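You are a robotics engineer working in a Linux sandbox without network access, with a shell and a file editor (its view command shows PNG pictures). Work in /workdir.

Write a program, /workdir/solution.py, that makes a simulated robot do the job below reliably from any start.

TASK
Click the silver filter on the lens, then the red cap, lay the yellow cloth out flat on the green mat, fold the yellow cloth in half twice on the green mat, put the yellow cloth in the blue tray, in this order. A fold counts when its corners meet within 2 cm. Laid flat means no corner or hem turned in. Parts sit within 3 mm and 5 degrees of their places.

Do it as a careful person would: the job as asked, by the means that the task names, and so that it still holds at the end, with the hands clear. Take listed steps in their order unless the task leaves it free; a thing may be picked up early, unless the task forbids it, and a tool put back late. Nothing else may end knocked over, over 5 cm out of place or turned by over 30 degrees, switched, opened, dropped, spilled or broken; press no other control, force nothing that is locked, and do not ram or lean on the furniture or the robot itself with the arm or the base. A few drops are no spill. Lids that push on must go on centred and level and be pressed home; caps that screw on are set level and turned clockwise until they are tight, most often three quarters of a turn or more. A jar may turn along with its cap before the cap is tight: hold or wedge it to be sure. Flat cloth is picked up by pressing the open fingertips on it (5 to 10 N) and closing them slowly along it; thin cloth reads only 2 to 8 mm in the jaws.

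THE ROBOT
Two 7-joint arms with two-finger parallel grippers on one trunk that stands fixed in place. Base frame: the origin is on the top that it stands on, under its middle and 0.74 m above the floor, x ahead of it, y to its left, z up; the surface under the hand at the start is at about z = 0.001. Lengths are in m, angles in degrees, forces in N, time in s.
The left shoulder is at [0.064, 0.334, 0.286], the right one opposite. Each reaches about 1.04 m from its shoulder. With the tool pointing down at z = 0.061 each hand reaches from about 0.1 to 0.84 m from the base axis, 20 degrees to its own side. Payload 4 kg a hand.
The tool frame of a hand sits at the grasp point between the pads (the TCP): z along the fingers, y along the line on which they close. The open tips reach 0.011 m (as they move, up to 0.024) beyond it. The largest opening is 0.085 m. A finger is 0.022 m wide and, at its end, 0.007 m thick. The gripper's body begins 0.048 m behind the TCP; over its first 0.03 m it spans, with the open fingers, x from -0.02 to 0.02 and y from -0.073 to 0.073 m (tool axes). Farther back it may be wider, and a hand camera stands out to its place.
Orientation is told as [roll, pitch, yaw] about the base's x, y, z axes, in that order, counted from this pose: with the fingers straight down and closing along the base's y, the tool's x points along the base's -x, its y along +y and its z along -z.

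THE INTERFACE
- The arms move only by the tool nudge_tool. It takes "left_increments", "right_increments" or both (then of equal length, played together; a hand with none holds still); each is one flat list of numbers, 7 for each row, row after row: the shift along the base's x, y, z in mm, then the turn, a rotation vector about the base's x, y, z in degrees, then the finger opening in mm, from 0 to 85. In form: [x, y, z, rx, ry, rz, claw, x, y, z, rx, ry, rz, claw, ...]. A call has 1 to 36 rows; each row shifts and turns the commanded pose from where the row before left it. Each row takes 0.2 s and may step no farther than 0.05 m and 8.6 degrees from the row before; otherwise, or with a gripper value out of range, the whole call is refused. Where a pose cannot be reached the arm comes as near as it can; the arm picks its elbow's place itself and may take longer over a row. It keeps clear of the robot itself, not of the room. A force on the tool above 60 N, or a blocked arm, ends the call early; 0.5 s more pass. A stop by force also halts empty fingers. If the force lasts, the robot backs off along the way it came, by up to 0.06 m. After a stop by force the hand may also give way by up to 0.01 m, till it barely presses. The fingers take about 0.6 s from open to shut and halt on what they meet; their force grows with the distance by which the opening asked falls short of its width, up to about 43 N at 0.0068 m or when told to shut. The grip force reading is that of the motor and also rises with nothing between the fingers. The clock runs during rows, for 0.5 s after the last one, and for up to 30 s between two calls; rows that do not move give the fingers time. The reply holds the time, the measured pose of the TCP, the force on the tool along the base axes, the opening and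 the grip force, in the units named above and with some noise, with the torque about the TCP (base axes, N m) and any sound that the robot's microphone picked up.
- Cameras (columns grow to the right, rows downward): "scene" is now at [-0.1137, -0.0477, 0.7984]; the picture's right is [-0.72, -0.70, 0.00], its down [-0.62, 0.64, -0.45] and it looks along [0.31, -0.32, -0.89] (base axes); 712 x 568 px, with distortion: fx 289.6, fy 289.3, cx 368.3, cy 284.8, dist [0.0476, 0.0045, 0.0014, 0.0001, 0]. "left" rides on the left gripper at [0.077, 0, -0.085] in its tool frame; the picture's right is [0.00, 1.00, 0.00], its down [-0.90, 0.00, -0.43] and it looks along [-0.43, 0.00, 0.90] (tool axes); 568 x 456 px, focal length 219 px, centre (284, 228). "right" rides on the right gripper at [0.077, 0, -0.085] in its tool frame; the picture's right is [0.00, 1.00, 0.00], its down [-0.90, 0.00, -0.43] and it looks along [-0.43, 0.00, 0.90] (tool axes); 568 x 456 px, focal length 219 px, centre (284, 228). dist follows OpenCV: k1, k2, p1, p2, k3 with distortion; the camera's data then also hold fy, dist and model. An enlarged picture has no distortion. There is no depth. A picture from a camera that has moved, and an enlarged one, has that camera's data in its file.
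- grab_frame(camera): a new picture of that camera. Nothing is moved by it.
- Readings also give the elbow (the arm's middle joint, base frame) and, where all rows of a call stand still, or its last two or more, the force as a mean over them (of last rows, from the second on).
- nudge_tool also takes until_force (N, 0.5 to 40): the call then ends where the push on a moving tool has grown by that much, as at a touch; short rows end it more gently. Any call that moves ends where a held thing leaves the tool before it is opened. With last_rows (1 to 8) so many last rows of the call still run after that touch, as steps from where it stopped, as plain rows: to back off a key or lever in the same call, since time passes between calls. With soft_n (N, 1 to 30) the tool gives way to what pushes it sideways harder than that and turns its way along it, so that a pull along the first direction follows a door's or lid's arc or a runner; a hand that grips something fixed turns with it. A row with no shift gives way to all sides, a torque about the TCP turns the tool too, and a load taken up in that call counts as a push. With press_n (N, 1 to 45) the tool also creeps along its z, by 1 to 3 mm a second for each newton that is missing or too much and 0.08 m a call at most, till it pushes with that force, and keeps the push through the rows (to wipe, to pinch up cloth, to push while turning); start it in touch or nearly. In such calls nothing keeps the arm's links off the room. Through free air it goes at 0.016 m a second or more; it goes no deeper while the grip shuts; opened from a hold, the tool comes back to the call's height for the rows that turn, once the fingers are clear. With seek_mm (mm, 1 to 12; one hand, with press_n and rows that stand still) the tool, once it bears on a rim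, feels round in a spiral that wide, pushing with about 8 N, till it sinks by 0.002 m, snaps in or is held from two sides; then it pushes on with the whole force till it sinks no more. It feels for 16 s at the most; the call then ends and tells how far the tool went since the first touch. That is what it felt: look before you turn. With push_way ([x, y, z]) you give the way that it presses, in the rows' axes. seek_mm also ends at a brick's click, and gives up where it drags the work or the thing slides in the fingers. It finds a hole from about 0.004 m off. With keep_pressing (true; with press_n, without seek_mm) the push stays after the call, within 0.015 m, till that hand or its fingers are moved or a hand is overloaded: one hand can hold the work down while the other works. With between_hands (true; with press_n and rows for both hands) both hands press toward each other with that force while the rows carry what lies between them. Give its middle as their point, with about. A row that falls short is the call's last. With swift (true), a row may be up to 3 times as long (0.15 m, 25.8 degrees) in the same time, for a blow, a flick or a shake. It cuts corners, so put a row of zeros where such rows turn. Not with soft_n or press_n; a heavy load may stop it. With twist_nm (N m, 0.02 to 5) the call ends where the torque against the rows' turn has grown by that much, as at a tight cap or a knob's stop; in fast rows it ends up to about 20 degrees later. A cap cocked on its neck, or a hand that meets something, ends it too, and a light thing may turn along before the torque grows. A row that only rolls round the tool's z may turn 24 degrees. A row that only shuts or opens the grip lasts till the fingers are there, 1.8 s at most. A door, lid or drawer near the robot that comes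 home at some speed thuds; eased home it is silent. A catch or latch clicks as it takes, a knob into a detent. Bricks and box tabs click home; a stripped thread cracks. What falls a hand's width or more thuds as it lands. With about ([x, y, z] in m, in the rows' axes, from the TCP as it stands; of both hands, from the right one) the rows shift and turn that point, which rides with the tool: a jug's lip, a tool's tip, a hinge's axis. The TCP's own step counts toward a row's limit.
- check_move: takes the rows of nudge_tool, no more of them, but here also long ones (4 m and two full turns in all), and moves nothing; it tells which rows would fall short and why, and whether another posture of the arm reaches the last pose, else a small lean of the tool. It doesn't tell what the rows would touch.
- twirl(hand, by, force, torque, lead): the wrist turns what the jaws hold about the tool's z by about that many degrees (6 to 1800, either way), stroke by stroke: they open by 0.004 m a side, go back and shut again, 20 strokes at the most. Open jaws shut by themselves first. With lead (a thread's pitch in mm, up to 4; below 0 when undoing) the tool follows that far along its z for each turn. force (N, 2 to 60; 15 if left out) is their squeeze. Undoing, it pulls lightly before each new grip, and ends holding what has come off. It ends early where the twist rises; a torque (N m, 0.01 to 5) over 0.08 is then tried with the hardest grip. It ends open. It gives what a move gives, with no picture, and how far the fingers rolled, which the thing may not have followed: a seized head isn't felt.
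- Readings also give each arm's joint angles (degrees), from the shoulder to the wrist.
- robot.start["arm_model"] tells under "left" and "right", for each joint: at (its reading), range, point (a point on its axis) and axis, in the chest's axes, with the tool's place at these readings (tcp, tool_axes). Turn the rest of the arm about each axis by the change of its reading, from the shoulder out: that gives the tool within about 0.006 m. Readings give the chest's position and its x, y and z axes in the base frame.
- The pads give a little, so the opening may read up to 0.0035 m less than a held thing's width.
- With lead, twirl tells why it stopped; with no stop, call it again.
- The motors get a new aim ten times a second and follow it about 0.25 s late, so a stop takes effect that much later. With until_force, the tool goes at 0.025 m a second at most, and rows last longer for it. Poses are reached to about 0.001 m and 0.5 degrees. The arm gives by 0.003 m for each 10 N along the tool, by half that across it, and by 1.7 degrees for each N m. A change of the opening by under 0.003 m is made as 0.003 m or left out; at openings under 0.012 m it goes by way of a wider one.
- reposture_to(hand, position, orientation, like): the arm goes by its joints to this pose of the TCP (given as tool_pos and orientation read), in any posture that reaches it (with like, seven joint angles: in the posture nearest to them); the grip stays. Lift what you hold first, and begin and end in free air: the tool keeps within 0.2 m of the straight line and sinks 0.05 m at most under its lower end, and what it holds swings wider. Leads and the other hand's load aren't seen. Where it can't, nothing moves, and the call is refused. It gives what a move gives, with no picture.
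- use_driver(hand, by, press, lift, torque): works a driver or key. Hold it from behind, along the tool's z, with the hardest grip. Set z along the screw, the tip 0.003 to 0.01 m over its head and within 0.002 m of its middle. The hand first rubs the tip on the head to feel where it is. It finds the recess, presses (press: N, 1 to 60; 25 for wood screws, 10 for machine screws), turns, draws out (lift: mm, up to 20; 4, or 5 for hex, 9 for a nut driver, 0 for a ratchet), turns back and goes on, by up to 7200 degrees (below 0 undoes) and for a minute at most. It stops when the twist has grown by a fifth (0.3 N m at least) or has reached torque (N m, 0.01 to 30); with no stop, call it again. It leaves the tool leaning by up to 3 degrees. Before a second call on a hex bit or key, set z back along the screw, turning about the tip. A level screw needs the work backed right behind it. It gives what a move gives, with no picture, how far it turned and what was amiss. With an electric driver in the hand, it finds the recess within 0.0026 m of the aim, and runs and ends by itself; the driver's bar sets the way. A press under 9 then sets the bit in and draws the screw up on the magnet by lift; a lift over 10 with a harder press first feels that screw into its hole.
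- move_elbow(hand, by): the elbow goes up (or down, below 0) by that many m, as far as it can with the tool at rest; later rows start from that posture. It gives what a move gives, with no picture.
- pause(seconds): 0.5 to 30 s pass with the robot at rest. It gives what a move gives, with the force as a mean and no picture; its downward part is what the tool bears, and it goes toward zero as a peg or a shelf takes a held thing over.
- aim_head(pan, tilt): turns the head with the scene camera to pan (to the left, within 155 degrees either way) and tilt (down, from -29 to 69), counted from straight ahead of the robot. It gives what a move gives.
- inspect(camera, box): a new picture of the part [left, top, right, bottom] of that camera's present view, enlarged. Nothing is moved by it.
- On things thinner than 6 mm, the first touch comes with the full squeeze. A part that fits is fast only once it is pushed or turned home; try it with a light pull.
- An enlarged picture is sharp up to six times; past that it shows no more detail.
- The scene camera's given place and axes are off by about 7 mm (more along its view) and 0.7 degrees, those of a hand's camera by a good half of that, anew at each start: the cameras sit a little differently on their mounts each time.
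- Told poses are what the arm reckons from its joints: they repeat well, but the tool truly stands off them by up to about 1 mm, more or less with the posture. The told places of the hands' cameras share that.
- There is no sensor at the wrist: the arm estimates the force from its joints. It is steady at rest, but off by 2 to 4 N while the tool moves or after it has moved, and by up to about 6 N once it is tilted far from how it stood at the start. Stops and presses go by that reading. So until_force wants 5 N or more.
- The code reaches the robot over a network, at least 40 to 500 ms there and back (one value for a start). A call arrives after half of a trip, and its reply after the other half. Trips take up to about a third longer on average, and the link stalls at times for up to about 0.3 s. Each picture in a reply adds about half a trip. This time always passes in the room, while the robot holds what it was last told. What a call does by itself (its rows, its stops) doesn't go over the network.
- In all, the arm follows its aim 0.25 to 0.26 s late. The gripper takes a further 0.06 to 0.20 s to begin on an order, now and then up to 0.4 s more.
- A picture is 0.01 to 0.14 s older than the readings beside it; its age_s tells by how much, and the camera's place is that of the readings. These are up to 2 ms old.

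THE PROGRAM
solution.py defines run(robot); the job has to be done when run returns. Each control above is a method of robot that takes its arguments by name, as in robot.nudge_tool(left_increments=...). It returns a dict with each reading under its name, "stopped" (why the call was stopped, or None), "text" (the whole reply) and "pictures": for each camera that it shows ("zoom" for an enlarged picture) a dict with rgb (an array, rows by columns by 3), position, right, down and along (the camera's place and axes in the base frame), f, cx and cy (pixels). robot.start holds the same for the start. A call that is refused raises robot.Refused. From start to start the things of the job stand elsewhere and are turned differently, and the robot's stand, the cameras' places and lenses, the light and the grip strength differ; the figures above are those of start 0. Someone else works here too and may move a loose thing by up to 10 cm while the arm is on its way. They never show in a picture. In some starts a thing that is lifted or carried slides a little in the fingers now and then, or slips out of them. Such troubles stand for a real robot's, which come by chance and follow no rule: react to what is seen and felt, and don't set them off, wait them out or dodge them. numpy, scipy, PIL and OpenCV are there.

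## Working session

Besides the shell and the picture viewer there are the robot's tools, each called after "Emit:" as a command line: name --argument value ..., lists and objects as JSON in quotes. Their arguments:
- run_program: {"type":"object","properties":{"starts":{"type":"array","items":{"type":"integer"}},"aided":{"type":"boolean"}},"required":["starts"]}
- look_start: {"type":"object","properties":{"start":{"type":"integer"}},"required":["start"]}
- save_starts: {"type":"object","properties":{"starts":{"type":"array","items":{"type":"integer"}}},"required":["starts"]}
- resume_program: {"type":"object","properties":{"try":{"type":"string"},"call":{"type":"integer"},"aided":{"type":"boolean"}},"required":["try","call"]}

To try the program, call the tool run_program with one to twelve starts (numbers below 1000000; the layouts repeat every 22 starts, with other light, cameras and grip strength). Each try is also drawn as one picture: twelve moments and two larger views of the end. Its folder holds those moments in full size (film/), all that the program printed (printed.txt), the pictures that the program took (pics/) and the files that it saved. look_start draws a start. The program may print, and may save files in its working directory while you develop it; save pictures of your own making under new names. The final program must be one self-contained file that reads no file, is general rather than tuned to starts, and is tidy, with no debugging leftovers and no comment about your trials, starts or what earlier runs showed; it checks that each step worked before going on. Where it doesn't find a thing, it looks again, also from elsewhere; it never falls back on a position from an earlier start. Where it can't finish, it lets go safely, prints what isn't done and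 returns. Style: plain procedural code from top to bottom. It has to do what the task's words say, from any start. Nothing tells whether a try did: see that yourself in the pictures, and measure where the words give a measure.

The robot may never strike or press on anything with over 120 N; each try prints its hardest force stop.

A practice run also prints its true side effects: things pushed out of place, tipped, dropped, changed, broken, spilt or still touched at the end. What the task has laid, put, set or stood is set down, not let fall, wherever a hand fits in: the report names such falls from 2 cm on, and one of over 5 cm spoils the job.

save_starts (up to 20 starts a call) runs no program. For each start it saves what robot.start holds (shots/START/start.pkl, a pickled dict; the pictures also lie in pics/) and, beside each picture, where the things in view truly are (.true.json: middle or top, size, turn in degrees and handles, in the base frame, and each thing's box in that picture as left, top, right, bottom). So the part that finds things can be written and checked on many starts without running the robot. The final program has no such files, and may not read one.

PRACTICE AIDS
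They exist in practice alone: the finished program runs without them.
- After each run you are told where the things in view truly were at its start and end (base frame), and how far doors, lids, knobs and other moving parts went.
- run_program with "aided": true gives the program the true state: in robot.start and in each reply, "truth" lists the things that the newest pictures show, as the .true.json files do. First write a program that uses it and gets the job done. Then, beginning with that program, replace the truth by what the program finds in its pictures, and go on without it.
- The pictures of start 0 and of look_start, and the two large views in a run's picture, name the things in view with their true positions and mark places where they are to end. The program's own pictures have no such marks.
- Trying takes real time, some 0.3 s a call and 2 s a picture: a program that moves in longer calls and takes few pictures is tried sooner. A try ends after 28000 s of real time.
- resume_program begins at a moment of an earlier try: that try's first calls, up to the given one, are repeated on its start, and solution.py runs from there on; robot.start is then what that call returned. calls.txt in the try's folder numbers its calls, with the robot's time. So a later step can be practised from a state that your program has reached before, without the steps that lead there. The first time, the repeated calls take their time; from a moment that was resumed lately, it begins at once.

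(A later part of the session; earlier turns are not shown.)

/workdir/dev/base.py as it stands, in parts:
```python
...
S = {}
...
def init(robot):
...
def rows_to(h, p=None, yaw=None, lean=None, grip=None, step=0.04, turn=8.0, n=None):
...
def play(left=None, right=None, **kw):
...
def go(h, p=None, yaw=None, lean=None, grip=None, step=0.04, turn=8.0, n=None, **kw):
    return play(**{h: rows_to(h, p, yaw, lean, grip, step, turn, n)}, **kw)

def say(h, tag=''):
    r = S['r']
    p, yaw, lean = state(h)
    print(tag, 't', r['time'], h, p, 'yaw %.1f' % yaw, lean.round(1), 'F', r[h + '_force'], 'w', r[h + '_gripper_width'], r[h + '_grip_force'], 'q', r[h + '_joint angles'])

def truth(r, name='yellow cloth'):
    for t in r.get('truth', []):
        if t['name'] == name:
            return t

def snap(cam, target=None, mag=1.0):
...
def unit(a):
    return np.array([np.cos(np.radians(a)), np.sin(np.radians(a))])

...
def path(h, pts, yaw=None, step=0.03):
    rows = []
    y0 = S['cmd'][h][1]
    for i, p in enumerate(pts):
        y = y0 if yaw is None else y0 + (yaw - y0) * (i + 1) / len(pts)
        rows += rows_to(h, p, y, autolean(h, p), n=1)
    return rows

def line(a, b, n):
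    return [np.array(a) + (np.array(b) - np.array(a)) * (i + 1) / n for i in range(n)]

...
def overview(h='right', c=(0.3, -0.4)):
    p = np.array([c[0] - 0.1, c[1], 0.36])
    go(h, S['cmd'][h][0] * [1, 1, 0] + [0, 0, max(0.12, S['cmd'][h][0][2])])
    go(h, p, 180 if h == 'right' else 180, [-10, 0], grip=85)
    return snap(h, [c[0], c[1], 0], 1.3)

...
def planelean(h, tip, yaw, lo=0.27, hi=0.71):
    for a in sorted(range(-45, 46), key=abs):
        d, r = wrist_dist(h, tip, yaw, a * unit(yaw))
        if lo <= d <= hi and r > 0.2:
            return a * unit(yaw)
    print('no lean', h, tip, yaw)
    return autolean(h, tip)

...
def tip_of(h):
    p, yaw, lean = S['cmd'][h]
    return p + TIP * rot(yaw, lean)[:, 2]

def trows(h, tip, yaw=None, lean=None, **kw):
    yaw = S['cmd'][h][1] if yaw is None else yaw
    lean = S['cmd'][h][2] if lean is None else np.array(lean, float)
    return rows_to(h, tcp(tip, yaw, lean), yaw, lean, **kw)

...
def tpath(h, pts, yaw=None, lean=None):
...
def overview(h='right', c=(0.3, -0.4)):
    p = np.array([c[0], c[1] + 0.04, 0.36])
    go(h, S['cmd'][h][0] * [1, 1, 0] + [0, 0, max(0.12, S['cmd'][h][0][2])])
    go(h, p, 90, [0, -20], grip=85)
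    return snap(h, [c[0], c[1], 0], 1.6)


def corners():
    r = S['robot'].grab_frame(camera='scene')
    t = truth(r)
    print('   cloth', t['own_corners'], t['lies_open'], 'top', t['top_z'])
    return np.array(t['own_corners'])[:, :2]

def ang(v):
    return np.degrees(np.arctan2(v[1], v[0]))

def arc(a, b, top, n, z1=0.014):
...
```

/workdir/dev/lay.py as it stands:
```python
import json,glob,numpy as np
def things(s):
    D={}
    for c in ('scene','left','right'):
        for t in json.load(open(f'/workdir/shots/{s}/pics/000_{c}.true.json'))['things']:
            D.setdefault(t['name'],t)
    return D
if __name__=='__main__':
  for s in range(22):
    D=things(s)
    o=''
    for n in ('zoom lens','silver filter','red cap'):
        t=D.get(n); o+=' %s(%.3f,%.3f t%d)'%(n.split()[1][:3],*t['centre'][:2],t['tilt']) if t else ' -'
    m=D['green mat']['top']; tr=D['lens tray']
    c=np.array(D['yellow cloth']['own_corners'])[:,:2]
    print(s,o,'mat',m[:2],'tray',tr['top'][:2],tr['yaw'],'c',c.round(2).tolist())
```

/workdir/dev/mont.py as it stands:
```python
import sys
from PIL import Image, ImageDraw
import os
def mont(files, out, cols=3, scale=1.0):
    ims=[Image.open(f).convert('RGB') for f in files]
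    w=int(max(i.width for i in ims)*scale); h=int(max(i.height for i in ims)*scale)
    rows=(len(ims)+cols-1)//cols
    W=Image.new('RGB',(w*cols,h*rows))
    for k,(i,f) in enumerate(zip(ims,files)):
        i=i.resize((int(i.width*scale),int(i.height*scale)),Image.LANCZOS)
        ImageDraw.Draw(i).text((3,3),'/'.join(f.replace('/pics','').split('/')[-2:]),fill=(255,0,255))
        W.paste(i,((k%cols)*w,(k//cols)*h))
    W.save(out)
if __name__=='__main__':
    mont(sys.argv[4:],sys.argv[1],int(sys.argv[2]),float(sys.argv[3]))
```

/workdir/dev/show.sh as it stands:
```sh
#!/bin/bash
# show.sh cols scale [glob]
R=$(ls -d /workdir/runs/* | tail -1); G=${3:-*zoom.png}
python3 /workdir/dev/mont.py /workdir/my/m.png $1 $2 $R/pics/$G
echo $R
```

View /workdir/my/m.png

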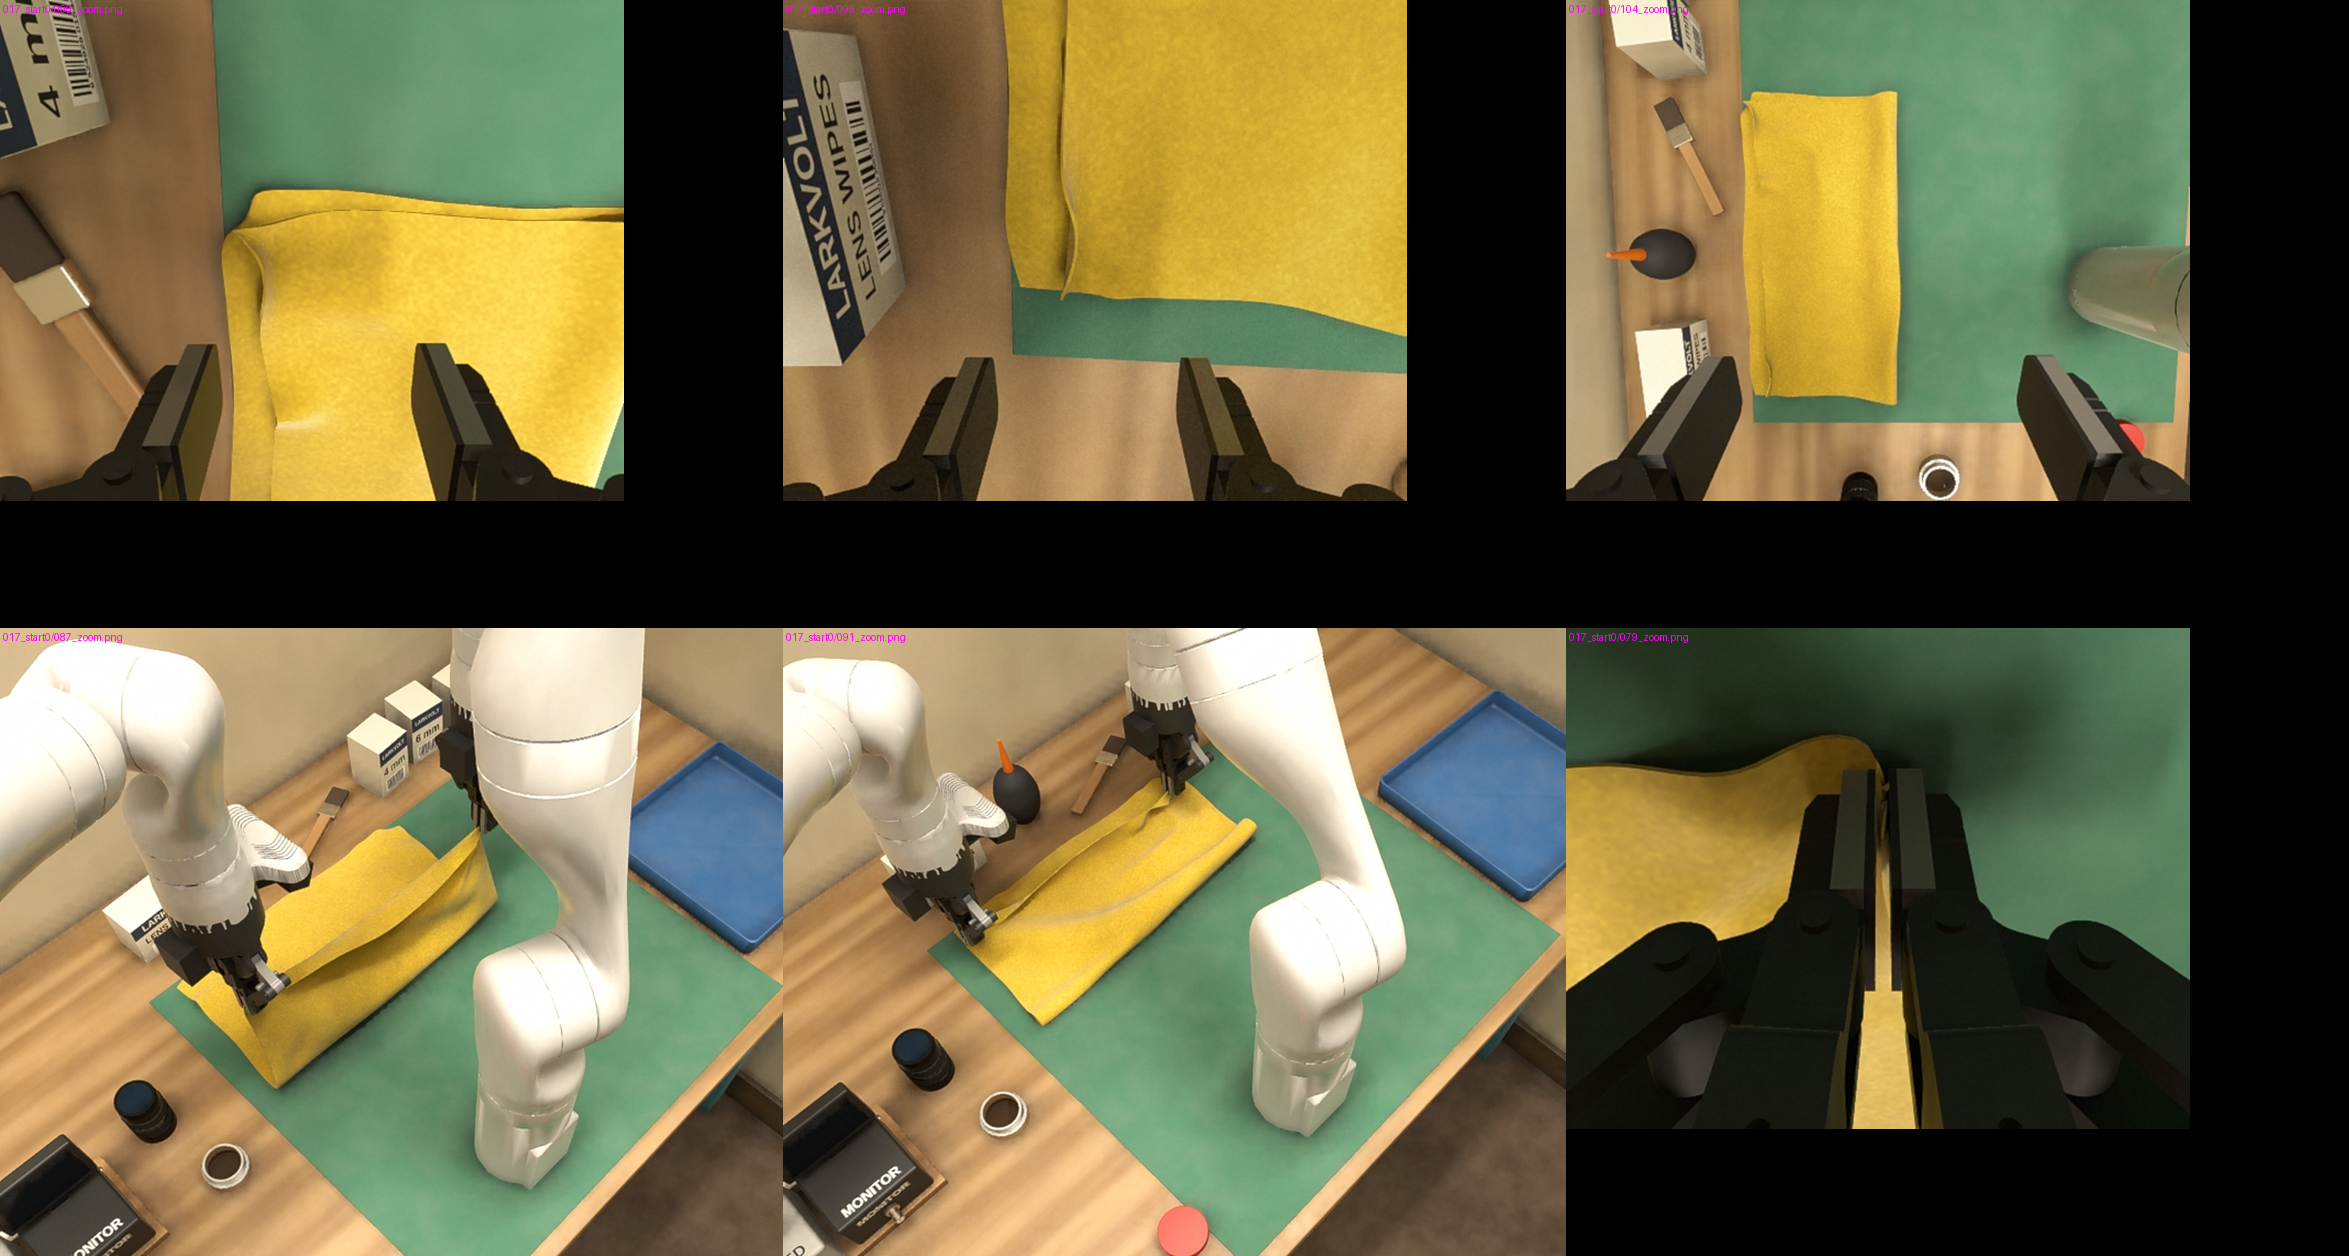

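```bash
cd /workdir && cat >> dev/base.py <<'E'

def grab2(items, op=34, press=9.0, n=4):
    rows = {}
    for h, (xy, yaw, inward) in items.items():
        lean = planelean(h, [*xy, 0.003], yaw)
        t = tip_of(h)
        rows[h] = (trows(h, [t[0], t[1], 0.09]) if t[2] < 0.08 else []) + trows(h, [*xy, 0.09], yaw, lean, grip=op)
    play(**rows)
    play(**{h: trows(h, [*v[0], 0.012]) for h, v in items.items()})
    play(**{h: trows(h, [*v[0], 0.004], n=2) for h, v in items.items()})
    rows = {}
    for h, (xy, yaw, inward) in items.items():
        v = np.zeros(2) if inward is None else unit(inward)
        gs = [op - (op - 12) * (i + 1) / n for i in range(n)] + [0]
        rows[h] = [[0] * 6 + [op]] * 4
        last = op
        for g in gs:
            rows[h].append([*(v * (last - g) / 2), 0, 0, 0, 0, g]); last = g
        rows[h] += [[0] * 7]
        S['grip'][h] = 0.0
    play(**rows, press_n=press, push_way=[0, 0, -1])
    for h in items: say(h, 'pinch')
E
cat > dev/e10.py <<'E'
def run(robot):
    init(robot)
    C = corners()
    ml, mr = (C[2] + C[3]) / 2, (C[0] + C[1]) / 2
    u = (ml - mr) / np.linalg.norm(ml - mr)
    a = ang(u)
    grab2({'right': (mr + 0.014 * u, a, None), 'left': (ml - 0.014 * u, a, None)})
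    corners()
    pr, pl = tip_of('right'), tip_of('left')
    up = np.array([-0.06, 0, 0.2])
    play(right=tpath('right', line(pr, pr + up, 14), None, [0, 0]), left=tpath('left', line(pl, pl + up, 14), None, [0, 0]))
    say('left'); say('right')
    snap('scene', [0.25, -0.37, 0.1], 2.5)
    snap('left')
    e = np.array([-0.05, 0, 0.17])
    f = np.array([0.15, 0, 0.012])
    play(right=tpath('right', line(pr + up, pr + e, 3) + line(pr + e, pr + f, 18), None, [0, 0]), left=tpath('left', line(pl + up, pl + e, 3) + line(pl + e, pl + f, 18), None, [0, 0]))
    snap('scene', [0.3, -0.37, 0.0], 2.5)
    play(right=rows_to('right', grip=20) * 3, left=rows_to('left', grip=20) * 3)
    play(right=trows('right', pr + f + [0, 0, 0.08], step=0.02), left=trows('left', pl + f + [0, 0, 0.08], step=0.02))
    snap('right', pr + f, 2); snap('left', pl + f, 2)
    go('left', [0.3, 0, 0.25])
    overview(c=(0.33, -0.37))
E
cat dev/base.py dev/e10.py > solution.py
```

```text
(no output)
```

Emit:
resume_program --try "runs/012_start0" --call 53 --aided true

```text
start 0: the program crashed; ended at 120 s after 11 calls; force stops 0; side effects: lens cloth is still touched; picture: runs/018_start0/film.png
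truly, at the start (base frame, m): zoom lens middle [0.356, -0.072, 0.033], turned 12.0 degrees; silver filter middle [0.258, -0.094, 0.011], turned -125.0 degrees; red cap middle [0.036, -0.14, 0.008], turned 4.0 degrees; yellow cloth middle [0.236, -0.431, 0.012], its own corners [[0.076, -0.447, 0.014], [0.157, -0.63, 0.003], [0.346, -0.377, 0.003], [0.374, -0.277, 0.01]], 43% lying open; green mat top [0.228, -0.43, 0.002], turned 90.0 degrees; lens tray top [0.14, -0.83, 0.004], turned -93.0 degrees; dust blower middle [0.568, -0.37, 0.063], turned 90.0 degrees; white stock carton middle [0.558, -0.6, 0.038], turned -84.0 degrees; dusting brush middle [0.548, -0.481, 0.004], turned -65.0 degrees; white stock carton middle [0.57, -0.678, 0.038], turned -93.0 degrees; white stock carton middle [0.563, -0.24, 0.03], turned -86.0 degrees; white stock carton middle [0.558, -0.756, 0.038], turned -88.0 degrees
truly, at the end (base frame, m): zoom lens middle [0.356, -0.072, 0.033], turned 12.0 degrees; silver filter middle [0.258, -0.094, 0.011], turned -125.0 degrees; red cap middle [0.036, -0.14, 0.008], turned 4.0 degrees; yellow cloth middle [0.31, -0.371, 0.006], its own corners [[0.143, -0.558, 0.009], [0.479, -0.53, 0.003], [0.45, -0.182, 0.003], [0.148, -0.204, 0.006]], 93% lying open; green mat top [0.228, -0.43, 0.002], turned 90.0 degrees; lens tray top [0.14, -0.83, 0.004], turned -93.0 degrees; dusting brush middle [0.548, -0.481, 0.004], turned -65.0 degrees; white stock carton middle [0.563, -0.24, 0.03], turned -86.0 degrees; white stock carton middle [0.558, -0.6, 0.038], turned -84.0 degrees; white stock carton middle [0.57, -0.678, 0.038], turned -93.0 degrees; dust blower middle [0.568, -0.37, 0.063], turned 90.0 degrees; blue tray middle [0.14, -0.83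, 0.014], turned -93.0 degrees; white stock carton middle [0.558, -0.756, 0.038], turned -88.0 degrees; blue patch plug middle [0.138, 0.095, 0.008], turned -25.0 degrees; yellow patch plug middle [0.068, 0.075, 0.008], turned -25.0 degrees; green patch plug middle [0.103, 0.12, 0.008], turned -25.0 degrees
   cloth [[0.135, -0.557, 0.01], [0.476, -0.538, 0.003], [0.478, -0.193, 0.003], [0.137, -0.205, 0.005]] 0.98 top 0.014
pinch t 116.9 right [ 0.3062 -0.5339  0.0278] yaw 89.3 [0.  0.1] F [-4.9, 1.5, 8.8] w 0.0007 1.0 q [-36.1, 33.0, 5.2, 130.4, -10.1, 17.0, -40.5]
pinch t 116.9 left [ 0.309  -0.2155  0.0276] yaw 90.0 [ 0.3 -0.5] F [1.3, -0.1, 9.1] w 0.0027 9.6 q [71.2, 55.4, 11.8, 72.1, -12.1, 53.2, 32.7]
   cloth [[0.143, -0.558, 0.009], [0.474, -0.538, 0.003], [0.47, -0.192, 0.003], [0.15, -0.203, 0.005]] 0.94 top 0.016
   ! 118.4 ['stopped in row 3 (right hand): the held thing left the tool; the commanded pose is now the measured one']
 t 118.4 left [ 0.2963 -0.2131  0.0575] yaw 90.0 [-0.  -0.2] F [0.2, 0.2, -0.8] w 0.0024 9.4 q [72.3, 52.2, 11.8, 72.6, -11.3, 56.1, 31.4]
 t 118.4 right [ 0.295  -0.5338  0.0608] yaw 89.3 [0. 0.] F [-2.5, -0.4, 1.0] w 0.0003 0.0 q [-35.6, 26.9, 7.4, 130.8, -8.7, 22.7, -40.5]
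   cloth [[0.143, -0.558, 0.009], [0.479, -0.53, 0.003], [0.45, -0.182, 0.003], [0.148, -0.204, 0.006]] 0.93 top 0.046
   cloth [[0.143, -0.558, 0.009], [0.479, -0.53, 0.003], [0.45, -0.182, 0.003], [0.148, -0.204, 0.006]] 0.93 top 0.046
Traceback (most recent call last):
  File "solution.py", line 332, in run
    play(right=tpath('right', line(pr + up, pr + e, 3) + line(pr + e, pr + f, 18), None, [0, 0]), left=tpath('left', line(pl + up, pl + e, 3) + line(pl + e, pl + f, 18), None, [0, 0]))
    ~~~~^^^^^^^^^^^^^^^^^^^^^^^^^^^^^^^^^^^^^^^^^^^^^^^^^^^^^^^^^^^^^^^^^^^^^^^^^^^^^^^^^^^^^^^^^^^^^^^^^^^^^^^^^^^^^^^^^^^^^^^^^^^^^^^^^^^^^^^^^^^^^^^^^^^^^^^^^^^^^^^^^^^^^^^^^^^^^^^^
  File "solution.py", line 72, in play
    r = note(S['robot'].nudge_tool(**a, **kw))
             ~~~~~~~~~~~~~~~~~~~~~^^^^^^^^^^^
Refused: row 1 steps farther than a row can; nothing moved
```

```bash
cd /workdir && dev/show.sh 3 0.8
```

```text
/workdir/runs/018_start0
```

View /workdir/my/m.png

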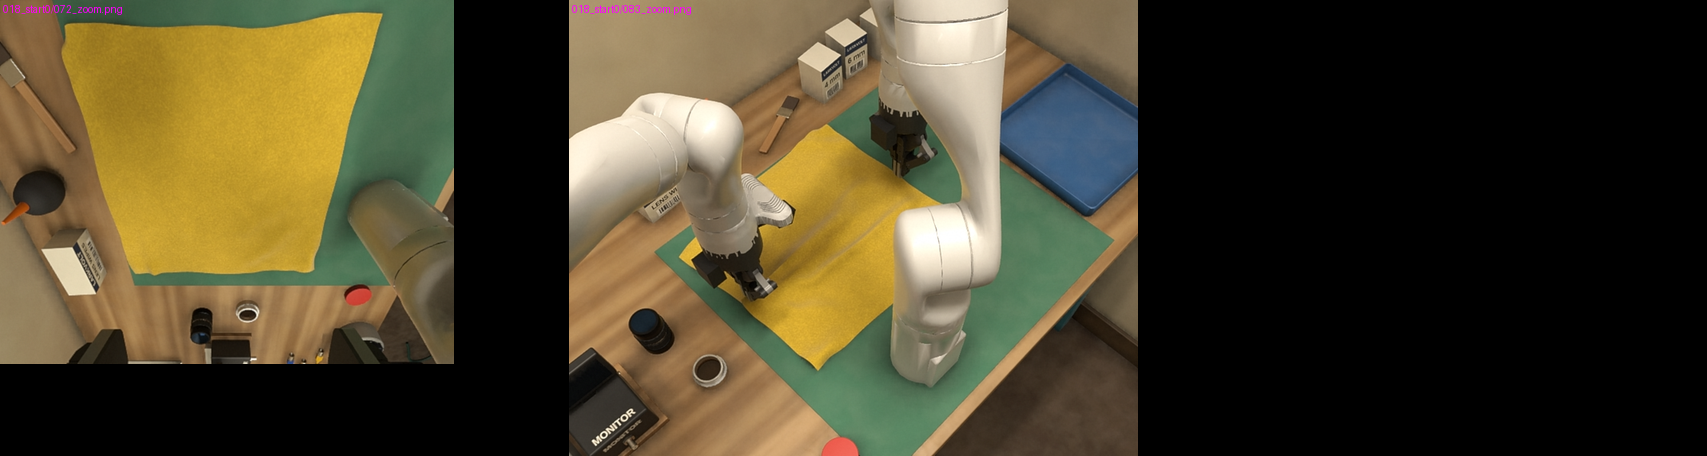

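```bash
cd /workdir && sed -i 's/0.014 \* u/0.024 * u/g' dev/e10.py && cat dev/base.py dev/e10.py > solution.py
```

```text
(no output)
```

Emit:
resume_program --try "runs/012_start0" --call 53 --aided true

```text
start 0: the program crashed; ended at 120 s after 11 calls; force stops 0; side effects: lens cloth is still touched; picture: runs/019_start0/film.png
truly, at the start (base frame, m): zoom lens middle [0.356, -0.072, 0.033], turned 12.0 degrees; silver filter middle [0.258, -0.094, 0.011], turned -125.0 degrees; red cap middle [0.036, -0.14, 0.008], turned 4.0 degrees; yellow cloth middle [0.236, -0.431, 0.012], its own corners [[0.076, -0.447, 0.014], [0.157, -0.63, 0.003], [0.346, -0.377, 0.003], [0.374, -0.277, 0.01]], 43% lying open; green mat top [0.228, -0.43, 0.002], turned 90.0 degrees; lens tray top [0.14, -0.83, 0.004], turned -93.0 degrees; dust blower middle [0.568, -0.37, 0.063], turned 90.0 degrees; white stock carton middle [0.558, -0.6, 0.038], turned -84.0 degrees; dusting brush middle [0.548, -0.481, 0.004], turned -65.0 degrees; white stock carton middle [0.57, -0.678, 0.038], turned -93.0 degrees; white stock carton middle [0.563, -0.24, 0.03], turned -86.0 degrees; white stock carton middle [0.558, -0.756, 0.038], turned -88.0 degrees
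truly, at the end (base frame, m): zoom lens middle [0.356, -0.072, 0.033], turned 12.0 degrees; silver filter middle [0.258, -0.094, 0.011], turned -125.0 degrees; red cap middle [0.036, -0.14, 0.008], turned 4.0 degrees; yellow cloth middle [0.309, -0.37, 0.006], its own corners [[0.139, -0.557, 0.009], [0.478, -0.531, 0.003], [0.449, -0.182, 0.003], [0.148, -0.202, 0.006]], 93% lying open; green mat top [0.228, -0.43, 0.002], turned 90.0 degrees; lens tray top [0.14, -0.83, 0.004], turned -93.0 degrees; dusting brush middle [0.548, -0.481, 0.004], turned -65.0 degrees; white stock carton middle [0.563, -0.24, 0.03], turned -86.0 degrees; white stock carton middle [0.558, -0.6, 0.038], turned -84.0 degrees; dust blower middle [0.568, -0.37, 0.063], turned 90.0 degrees; white stock carton middle [0.57, -0.678, 0.038], turned -93.0 degrees; blue tray middle [0.14, -0.83, 0.014], turned -93.0 degrees; white stock carton middle [0.558, -0.756, 0.038], turned -88.0 degrees; blue patch plug middle [0.138, 0.095, 0.008], turned -25.0 degrees; yellow patch plug middle [0.068, 0.075, 0.008], turned -25.0 degrees; green patch plug middle [0.103, 0.12, 0.008], turned -25.0 degrees
   cloth [[0.135, -0.557, 0.01], [0.476, -0.538, 0.003], [0.478, -0.193, 0.003], [0.137, -0.205, 0.005]] 0.98 top 0.014
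pinch t 117.5 right [ 0.3071 -0.5247  0.0277] yaw 89.2 [-0.  -0.1] F [-4.2, -0.5, 10.8] w 0.0017 1.1 q [-34.8, 32.8, 4.7, 131.4, -8.7, 16.1, -43.7]
pinch t 117.5 left [ 0.3079 -0.2253  0.0275] yaw 89.6 [ 0.1 -0.1] F [0.0, 0.5, 8.3] w 0.0024 8.0 q [71.4, 56.6, 11.6, 69.0, -11.7, 55.4, 32.1]
   cloth [[0.139, -0.557, 0.009], [0.474, -0.537, 0.003], [0.466, -0.191, 0.003], [0.149, -0.202, 0.005]] 0.94 top 0.017
   ! 119.0 ['stopped in row 3 (right hand): the held thing left the tool; the commanded pose is now the measured one']
 t 119.0 left [ 0.2974 -0.2237  0.0541] yaw 89.6 [0.  0.2] F [0.4, 0.3, 0.5] w 0.0024 8.1 q [72.4, 53.9, 11.7, 69.5, -11.1, 57.9, 30.9]
 t 119.0 right [ 0.2968 -0.5234  0.0574] yaw 89.3 [-0.1  0. ] F [-2.4, -3.3, 0.6] w 0.0 34.9 q [-34.7, 27.2, 6.2, 131.7, -7.6, 21.5, -43.4]
   cloth [[0.139, -0.557, 0.009], [0.478, -0.531, 0.003], [0.449, -0.182, 0.003], [0.148, -0.202, 0.006]] 0.93 top 0.043
   cloth [[0.139, -0.557, 0.009], [0.478, -0.531, 0.003], [0.449, -0.182, 0.003], [0.148, -0.202, 0.006]] 0.93 top 0.044
Traceback (most recent call last):
  File "solution.py", line 332, in run
    play(right=tpath('right', line(pr + up, pr + e, 3) + line(pr + e, pr + f, 18), None, [0, 0]), left=tpath('left', line(pl + up, pl + e, 3) + line(pl + e, pl + f, 18), None, [0, 0]))
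    ~~~~^^^^^^^^^^^^^^^^^^^^^^^^^^^^^^^^^^^^^^^^^^^^^^^^^^^^^^^^^^^^^^^^^^^^^^^^^^^^^^^^^^^^^^^^^^^^^^^^^^^^^^^^^^^^^^^^^^^^^^^^^^^^^^^^^^^^^^^^^^^^^^^^^^^^^^^^^^^^^^^^^^^^^^^^^^^^^^^^
  File "solution.py", line 72, in play
    r = note(S['robot'].nudge_tool(**a, **kw))
             ~~~~~~~~~~~~~~~~~~~~~^^^^^^^^^^^
Refused: row 1 steps farther than a row can; nothing moved
```

```bash
cd /workdir && dev/show.sh 3 0.8
```

```text
/workdir/runs/019_start0
```

View /workdir/my/m.png

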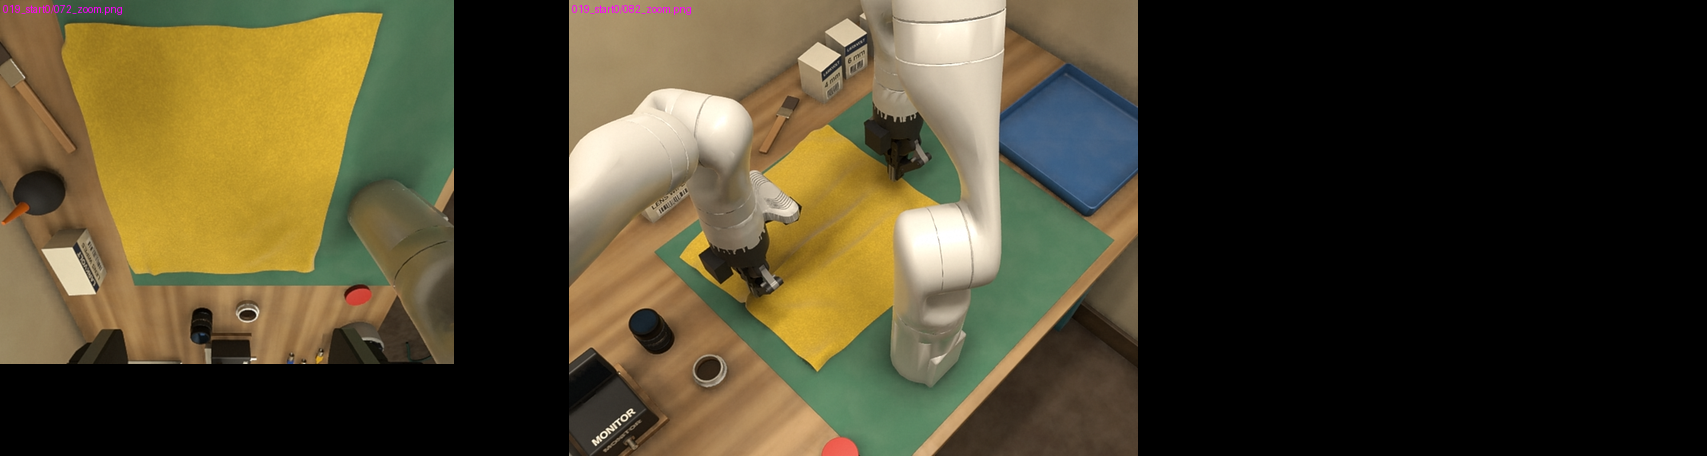

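```bash
cd /workdir && cat >> dev/base.py <<'E'

def ext(w):
    return 24 + 57 * (np.sqrt(1 - ((w / 2 - 5.86) / 57) ** 2) - 0.9947)

def close_rows(op, inward, dg=7):
    v = np.zeros(2) if inward is None else unit(inward)
    n = int(np.ceil((op - 12) / dg))
    gs = [op - (op - 12) * (i + 1) / n for i in range(n)] + [0]
    rows = [[0] * 6 + [op]] * 4
    last = op
    for g in gs:
        rows.append([*(v * (last - g) / 2), ext(g) - ext(last), 0, 0, 0, g]); last = g
    return rows + [[0] * 7]

def grab2(items, op=34, press=9.0):
    rows = {}
    for h, (xy, yaw, inward) in items.items():
        lean = planelean(h, [*xy, 0.003], yaw)
        t = tip_of(h)
        rows[h] = (trows(h, [t[0], t[1], 0.09]) if t[2] < 0.08 else []) + trows(h, [*xy, 0.09], yaw, lean, grip=op)
    play(**rows)
    dz = (ext(op) - 24) / 1000
    play(**{h: trows(h, [*v[0], 0.016 + dz]) for h, v in items.items()})
    play(**{h: trows(h, [*v[0], 0.004 + dz], n=2) for h, v in items.items()})
    rows = {}
    for h, (xy, yaw, inward) in items.items():
        rows[h] = close_rows(op, inward)
        S['grip'][h] = 0.0
    play(**rows, press_n=press, push_way=[0, 0, -1])
    for h in items: say(h, 'pinch')
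E
sed -i 's/0.024 \* u/0.02 * u/g; s/a, None)})/a, None)}, op=60)/' dev/e10.py && cat dev/base.py dev/e10.py > solution.py; cat > dev/last.sh <<'E'
#!/bin/bash
R=$(ls -d /workdir/runs/* | tail -1); cat $R/printed.txt | cut -c1-${1:-220}
E
chmod +x dev/last.sh
```

```text
(no output)
```

Emit:
resume_program --try "runs/012_start0" --call 53 --aided true

```text
start 0: the program ran to its end; ended at 138 s after 20 calls; force stops 0; side effects: none; picture: runs/020_start0/film.png
truly, at the start (base frame, m): zoom lens middle [0.356, -0.072, 0.033], turned 12.0 degrees; silver filter middle [0.258, -0.094, 0.011], turned -125.0 degrees; red cap middle [0.036, -0.14, 0.008], turned 4.0 degrees; yellow cloth middle [0.236, -0.431, 0.012], its own corners [[0.076, -0.447, 0.014], [0.157, -0.63, 0.003], [0.346, -0.377, 0.003], [0.374, -0.277, 0.01]], 43% lying open; green mat top [0.228, -0.43, 0.002], turned 90.0 degrees; lens tray top [0.14, -0.83, 0.004], turned -93.0 degrees; dust blower middle [0.568, -0.37, 0.063], turned 90.0 degrees; white stock carton middle [0.558, -0.6, 0.038], turned -84.0 degrees; dusting brush middle [0.548, -0.481, 0.004], turned -65.0 degrees; white stock carton middle [0.57, -0.678, 0.038], turned -93.0 degrees; white stock carton middle [0.563, -0.24, 0.03], turned -86.0 degrees; white stock carton middle [0.558, -0.756, 0.038], turned -88.0 degrees
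truly, at the end (base frame, m): zoom lens middle [0.356, -0.072, 0.033], turned 12.0 degrees; silver filter middle [0.258, -0.094, 0.011], turned -125.0 degrees; red cap middle [0.036, -0.14, 0.008], turned 4.0 degrees; yellow cloth middle [0.397, -0.373, 0.005], its own corners [[0.325, -0.566, 0.009], [0.317, -0.541, 0.014], [0.319, -0.189, 0.003], [0.311, -0.212, 0.006]], 51% lying open; green mat top [0.228, -0.43, 0.002], turned 90.0 degrees; lens tray top [0.14, -0.83, 0.004], turned -93.0 degrees; blue patch plug middle [0.138, 0.095, 0.008], turned -25.0 degrees; green patch plug middle [0.103, 0.12, 0.008], turned -25.0 degrees; yellow patch plug middle [0.068, 0.075, 0.008], turned -25.0 degrees; white patch plug middle [0.033, 0.13, 0.008], turned -25.0 degrees; red patch plug middle [-0.002, 0.085, 0.008], turned -25.0 degrees; dust blower middle [0.568, -0.37, 0.063], turned 90.0 degrees; white stock carton middle [0.563, -0.24, 0.03], turned -86.0 degrees; wiring chart middle [0.517, 0.315, 0.133], turned -90.0 degrees; dusting brush middle [0.548, -0.481, 0.004], turned -65.0 degrees
   cloth [[0.135, -0.557, 0.01], [0.476, -0.538, 0.003], [0.478, -0.193, 0.003], [0.137, -0.205, 0.005]] 0.98 top 0.014
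pinch t 117.4 right [ 0.3067 -0.5279  0.0283] yaw 89.5 [ 0.2 -0.2] F [-2.8, -0.2, 9.1] w 0.0075 32.0 q [-35.0, 32.7, 5.2, 131.3, -9.9, 16.1, -41.6]
pinch t 117.4 left [ 0.3076 -0.2197  0.0276] yaw 90.1 [ 0.1 -0.3] F [1.1, -0.6, 8.4] w 0.0027 14.3 q [71.4, 55.9, 11.7, 70.8, -12.0, 54.2, 32.2]
   cloth [[0.175, -0.567, 0.009], [0.459, -0.538, 0.003], [0.462, -0.192, 0.003], [0.159, -0.211, 0.004]] 0.86 top 0.023
 t 121.9 left [ 0.2477 -0.2186  0.2201] yaw 89.7 [-0.4  0.2] F [0.5, -1.4, -0.9] w 0.0027 13.7 q [77.3, 41.1, 13.5, 62.9, -9.3, 77.3, 25.4]
 t 121.9 right [ 0.2453 -0.5277  0.2244] yaw 89.5 [-0.1  0. ] F [-2.6, -0.8, 0.4] w 0.0031 11.9 q [-34.4, 0.8, 13.0, 122.5, -0.2, 56.8, -43.0]
   cloth [[0.236, -0.564, 0.058], [0.235, -0.537, 0.043], [0.257, -0.19, 0.051], [0.249, -0.211, 0.05]] 0.11 top 0.213
   cloth [[0.233, -0.564, 0.058], [0.233, -0.536, 0.043], [0.254, -0.189, 0.051], [0.247, -0.211, 0.051]] 0.11 top 0.213
   cloth [[0.325, -0.566, 0.009], [0.316, -0.541, 0.014], [0.319, -0.189, 0.003], [0.311, -0.212, 0.006]] 0.47 top 0.032
   cloth [[0.325, -0.566, 0.009], [0.317, -0.541, 0.014], [0.319, -0.189, 0.003], [0.311, -0.212, 0.006]] 0.51 top 0.035
   cloth [[0.325, -0.566, 0.009], [0.317, -0.541, 0.014], [0.319, -0.189, 0.003], [0.311, -0.212, 0.006]] 0.51 top 0.035
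   cloth [[0.325, -0.566, 0.009], [0.317, -0.541, 0.014], [0.319, -0.189, 0.003], [0.311, -0.212, 0.006]] 0.51 top 0.035
```

```bash
cd /workdir && dev/show.sh 3 0.8
```

```text
/workdir/runs/020_start0
```

View /workdir/my/m.png

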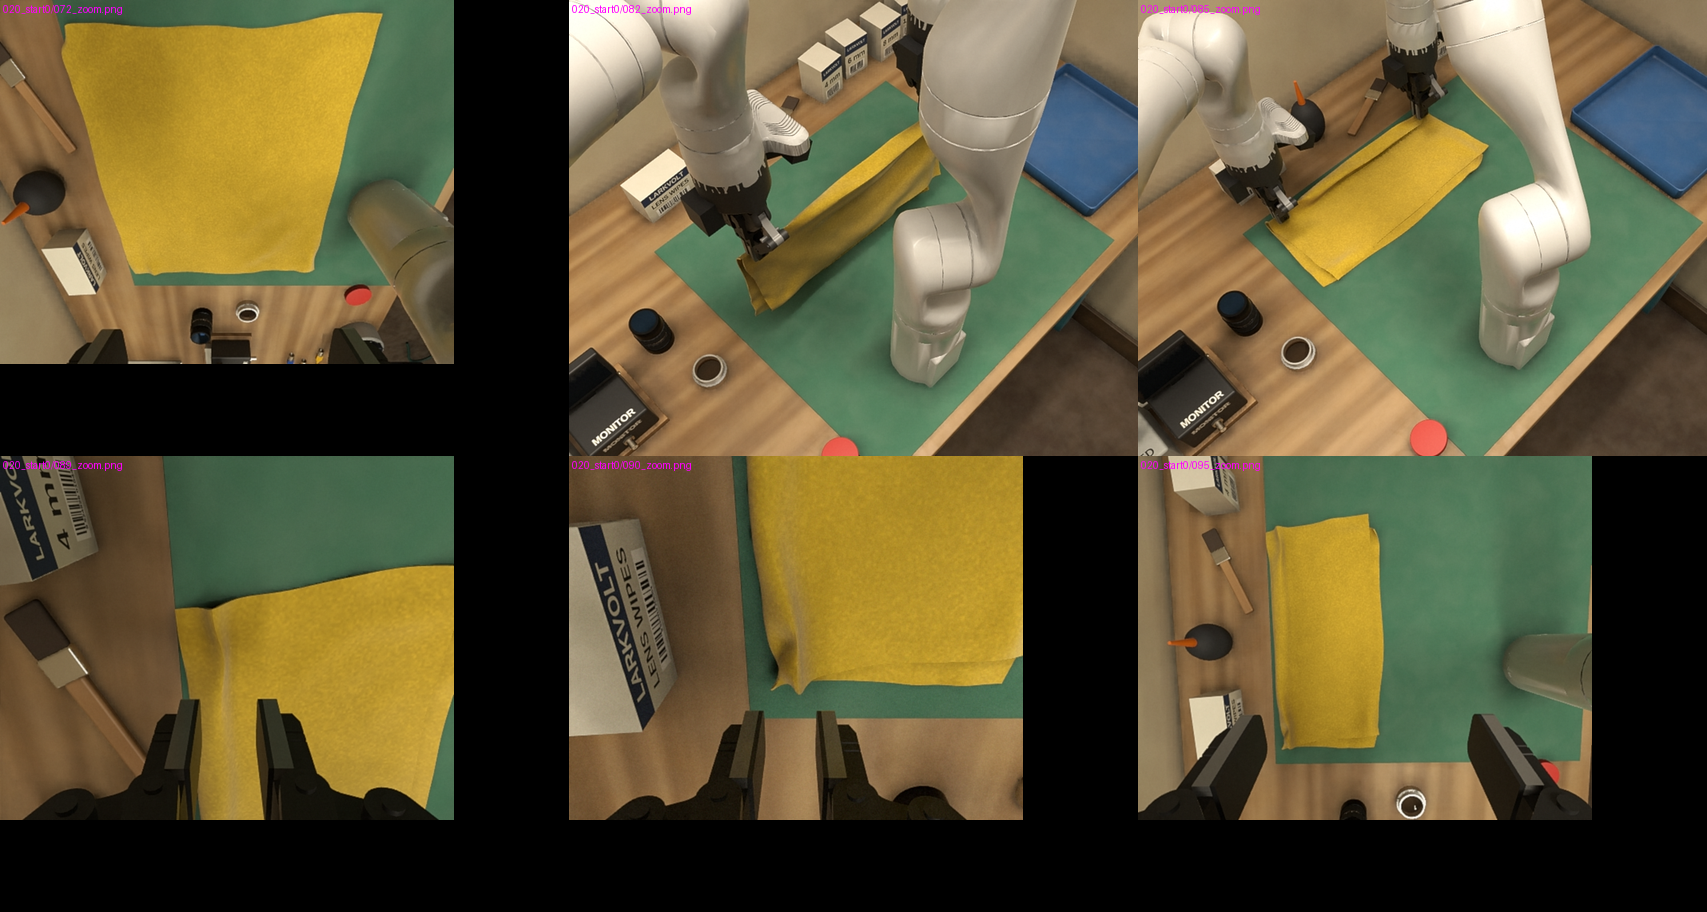

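```bash
cd /workdir && cut -c1-170 runs/012_start0/printed.txt; echo; cut -c1-170 runs/013_start0/printed.txt | grep cloth; python3 - <<'E'
import sys; sys.path.insert(0,'dev')
from lay import *
np.set_printoptions(precision=3,suppress=True)
for s in (0,1,5,21):
    c=np.array(things(s)['yellow cloth']['own_corners'])
    print(s,[round(float(np.linalg.norm(c[i]-c[j])),3) for i,j in ((0,1),(1,2),(2,3),(3,0),(0,2),(1,3))])
E
```

```text
pinch t 63.9 right [ 0.3577 -0.5378  0.0277] yaw 227.2 [ 0.7 -0.4] F [-1.2, -4.4, 10.9] w 0.0024 7.0 q [-42.2, 35.9, -9.6, 122.9, 15.2, 21.5, 67.5]
   M [0.22, -0.55, 0.13]
   cloth [[0.13, -0.534, 0.007], [0.379, -0.556, 0.003], [0.363, -0.227, 0.004], [0.165, -0.21, 0.015]] 0.63 top 0.049
pinch t 68.9 left [ 0.327  -0.2677  0.0278] yaw 135.2 [0.6 0.1] F [3.7, 2.9, 9.3] w 0.0024 4.9 q [76.2, 63.8, 25.9, 55.2, -24.8, 65.4, -8.4]
   M [-0.02, -0.03, -0.04]
   cloth [[0.13, -0.534, 0.007], [0.379, -0.556, 0.003], [0.337, -0.245, 0.004], [0.17, -0.207, 0.015]] 0.62 top 0.047
d 0.27013824267807457
 t 76.1 left [ 0.1356 -0.2266  0.3622] yaw 134.7 [ -0.2 -20. ] F [-1.1, -0.7, -0.2] w 0.0024 4.6 q [97.6, 20.7, 26.4, 75.9, -15.9, 66.6, -25.0]
 t 76.1 right [ 0.1355 -0.5139  0.3617] yaw 225.0 [-0.2 20.4] F [-2.2, -1.0, -0.1] w 0.0024 6.8 q [-77.6, -1.1, -2.0, 101.1, -4.9, 99.8, 120.6]
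   cloth [[0.084, -0.551, 0.037], [0.147, -0.505, 0.31], [0.146, -0.207, 0.326], [0.123, -0.213, 0.031]] 0.17 top 0.359
 t 83.6 left [ 0.4407 -0.2353  0.04  ] yaw 134.6 [ 0.3 -0.1] F [-0.4, 0.3, -0.1] w 0.0024 4.6 q [63.6, 66.8, 23.7, 44.6, -22.8, 71.6, -0.9]
 t 83.6 right [ 0.4395 -0.5052  0.0395] yaw 225.1 [ 0.2 -0.1] F [-3.1, -0.9, 1.8] w 0.0024 7.1 q [-31.8, 38.2, -9.8, 111.5, 11.6, 31.0, 59.2]
   cloth [[0.123, -0.552, 0.01], [0.44, -0.512, 0.003], [0.45, -0.205, 0.007], [0.139, -0.201, 0.004]] 0.95 top 0.026
unpinch t 87.9 right [ 0.4517 -0.5168  0.028 ] yaw 225.1 [ 0.3 -0.1] F [-2.9, -0.6, 1.4] w 0.034 0.1 q [-32.2, 40.8, -9.5, 108.8, 12.1, 31.1, 59.7]
   cloth [[0.133, -0.557, 0.01], [0.474, -0.539, 0.003], [0.451, -0.207, 0.004], [0.137, -0.205, 0.005]] 0.97 top 0.024
unpinch t 93.5 left [ 0.4515 -0.2252  0.0266] yaw 134.4 [ 0.1 -0.6] F [-0.8, -1.8, 4.5] w 0.0343 0.4 q [62.2, 67.0, 22.8, 46.6, -22.8, 69.1, 1.1]
   cloth [[0.135, -0.557, 0.01], [0.476, -0.538, 0.003], [0.478, -0.193, 0.003], [0.137, -0.205, 0.005]] 0.98 top 0.014
   cloth [[0.135, -0.557, 0.01], [0.476, -0.538, 0.003], [0.478, -0.193, 0.003], [0.137, -0.205, 0.005]] 0.98 top 0.014

   cloth [[0.164, -0.574, 0.009], [0.473, -0.537, 0.003], [0.479, -0.194, 0.003], [0.131, -0.221, 0.005]] 0.96 top 0.017
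   cloth [[0.164, -0.573, 0.009], [0.473, -0.538, 0.003], [0.468, -0.192, 0.003], [0.145, -0.217, 0.004]] 0.92 top 0.021
   cloth [[0.317, -0.568, 0.023], [0.362, -0.54, 0.003], [0.337, -0.19, 0.008], [0.328, -0.216, 0.005]] 0.21 top 0.183
   cloth [[0.319, -0.568, 0.023], [0.362, -0.54, 0.003], [0.337, -0.19, 0.008], [0.319, -0.215, 0.004]] 0.21 top 0.183
   cloth [[0.297, -0.572, 0.009], [0.308, -0.534, 0.003], [0.287, -0.193, 0.003], [0.283, -0.217, 0.017]] 0.47 top 0.031
   cloth [[0.296, -0.571, 0.012], [0.307, -0.534, 0.003], [0.287, -0.193, 0.003], [0.283, -0.217, 0.017]] 0.48 top 0.024
   cloth [[0.296, -0.571, 0.012], [0.307, -0.534, 0.003], [0.287, -0.193, 0.003], [0.283, -0.217, 0.017]] 0.48 top 0.024
   cloth [[0.296, -0.571, 0.012], [0.307, -0.534, 0.003], [0.287, -0.193, 0.003], [0.283, -0.217, 0.017]] 0.48 top 0.024
0 [0.2, 0.316, 0.104, 0.343, 0.279, 0.414]
1 [0.202, 0.316, 0.104, 0.342, 0.279, 0.415]
5 [0.201, 0.316, 0.105, 0.342, 0.278, 0.415]
21 [0.201, 0.317, 0.104, 0.342, 0.28, 0.415]
```

```bash
cd /workdir && cat >> dev/base.py <<'E'

def sweep_rows(h, out, to=30, by=0.03, z=0.007):
    """open with the rear finger still, then sweep outward"""
    t = tip_of(h); v = np.array([*unit(out), 0])
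    rows = trows(h, t + v * 0.003, grip=12, n=1) + trows(h, t + v * to / 2000, grip=to, n=2)
    rows += trows(h, [*(t + v * (to / 2000 + by))[:2], z], n=4)
    rows += trows(h, tip_of(h) + [0, 0, 0.07], n=3)
    return rows

def gaps(pairs):
    t = truth(S['robot'].grab_frame(camera='scene')); C = np.array(t['own_corners'])
    print('GAPS', [((C[i] - C[j]) * 1000).round().tolist() for i, j in pairs], t['lies_open'], t['top_z'])
E
cat > dev/e11.py <<'E'
def run(robot):
    init(robot)
    C = corners()
    u = (C[1] + C[2] - C[0] - C[3]); a = ang(u)
    grab2({'right': (C[0] + 0.011 * unit(a + 45), a + 135, a + 45), 'left': (C[3] + 0.011 * unit(a - 45), a + 45, a - 45)})
    corners(); snap('right', tip_of('right'), 2); snap('left', tip_of('left'), 2)
    pr, pl = tip_of('right'), tip_of('left')
    er, el = np.array([*(C[1] + 0.026 * unit(a + 135)), 0]), np.array([*(C[2] + 0.026 * unit(a - 135)), 0])
    R, L = arc(pr, er, 0.13, 26, 0.009), arc(pl, el, 0.13, 26, 0.009)
    play(right=tpath('right', R[:13], a + 90, [0, 0]), left=tpath('left', L[:13], a + 90, [0, 0]))
    snap('scene', [0.3, -0.37, 0.1], 2.5)
    play(right=tpath('right', R[13:], a + 45, [0, 0]), left=tpath('left', L[13:], a + 135, [0, 0]))
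    snap('scene', [0.3, -0.37, 0.0], 2.5)
    snap('right', er, 2); snap('left', el, 2)
    play(right=sweep_rows('right', a - 45), left=sweep_rows('left', a + 45))
    snap('right', er, 2); snap('left', el, 2)
    go('left', [0.3, 0, 0.25])
    overview(c=(0.33, -0.37))
    gaps([(0, 1), (3, 2)])
E
cat dev/base.py dev/e11.py > solution.py
```

```text
(no output)
```

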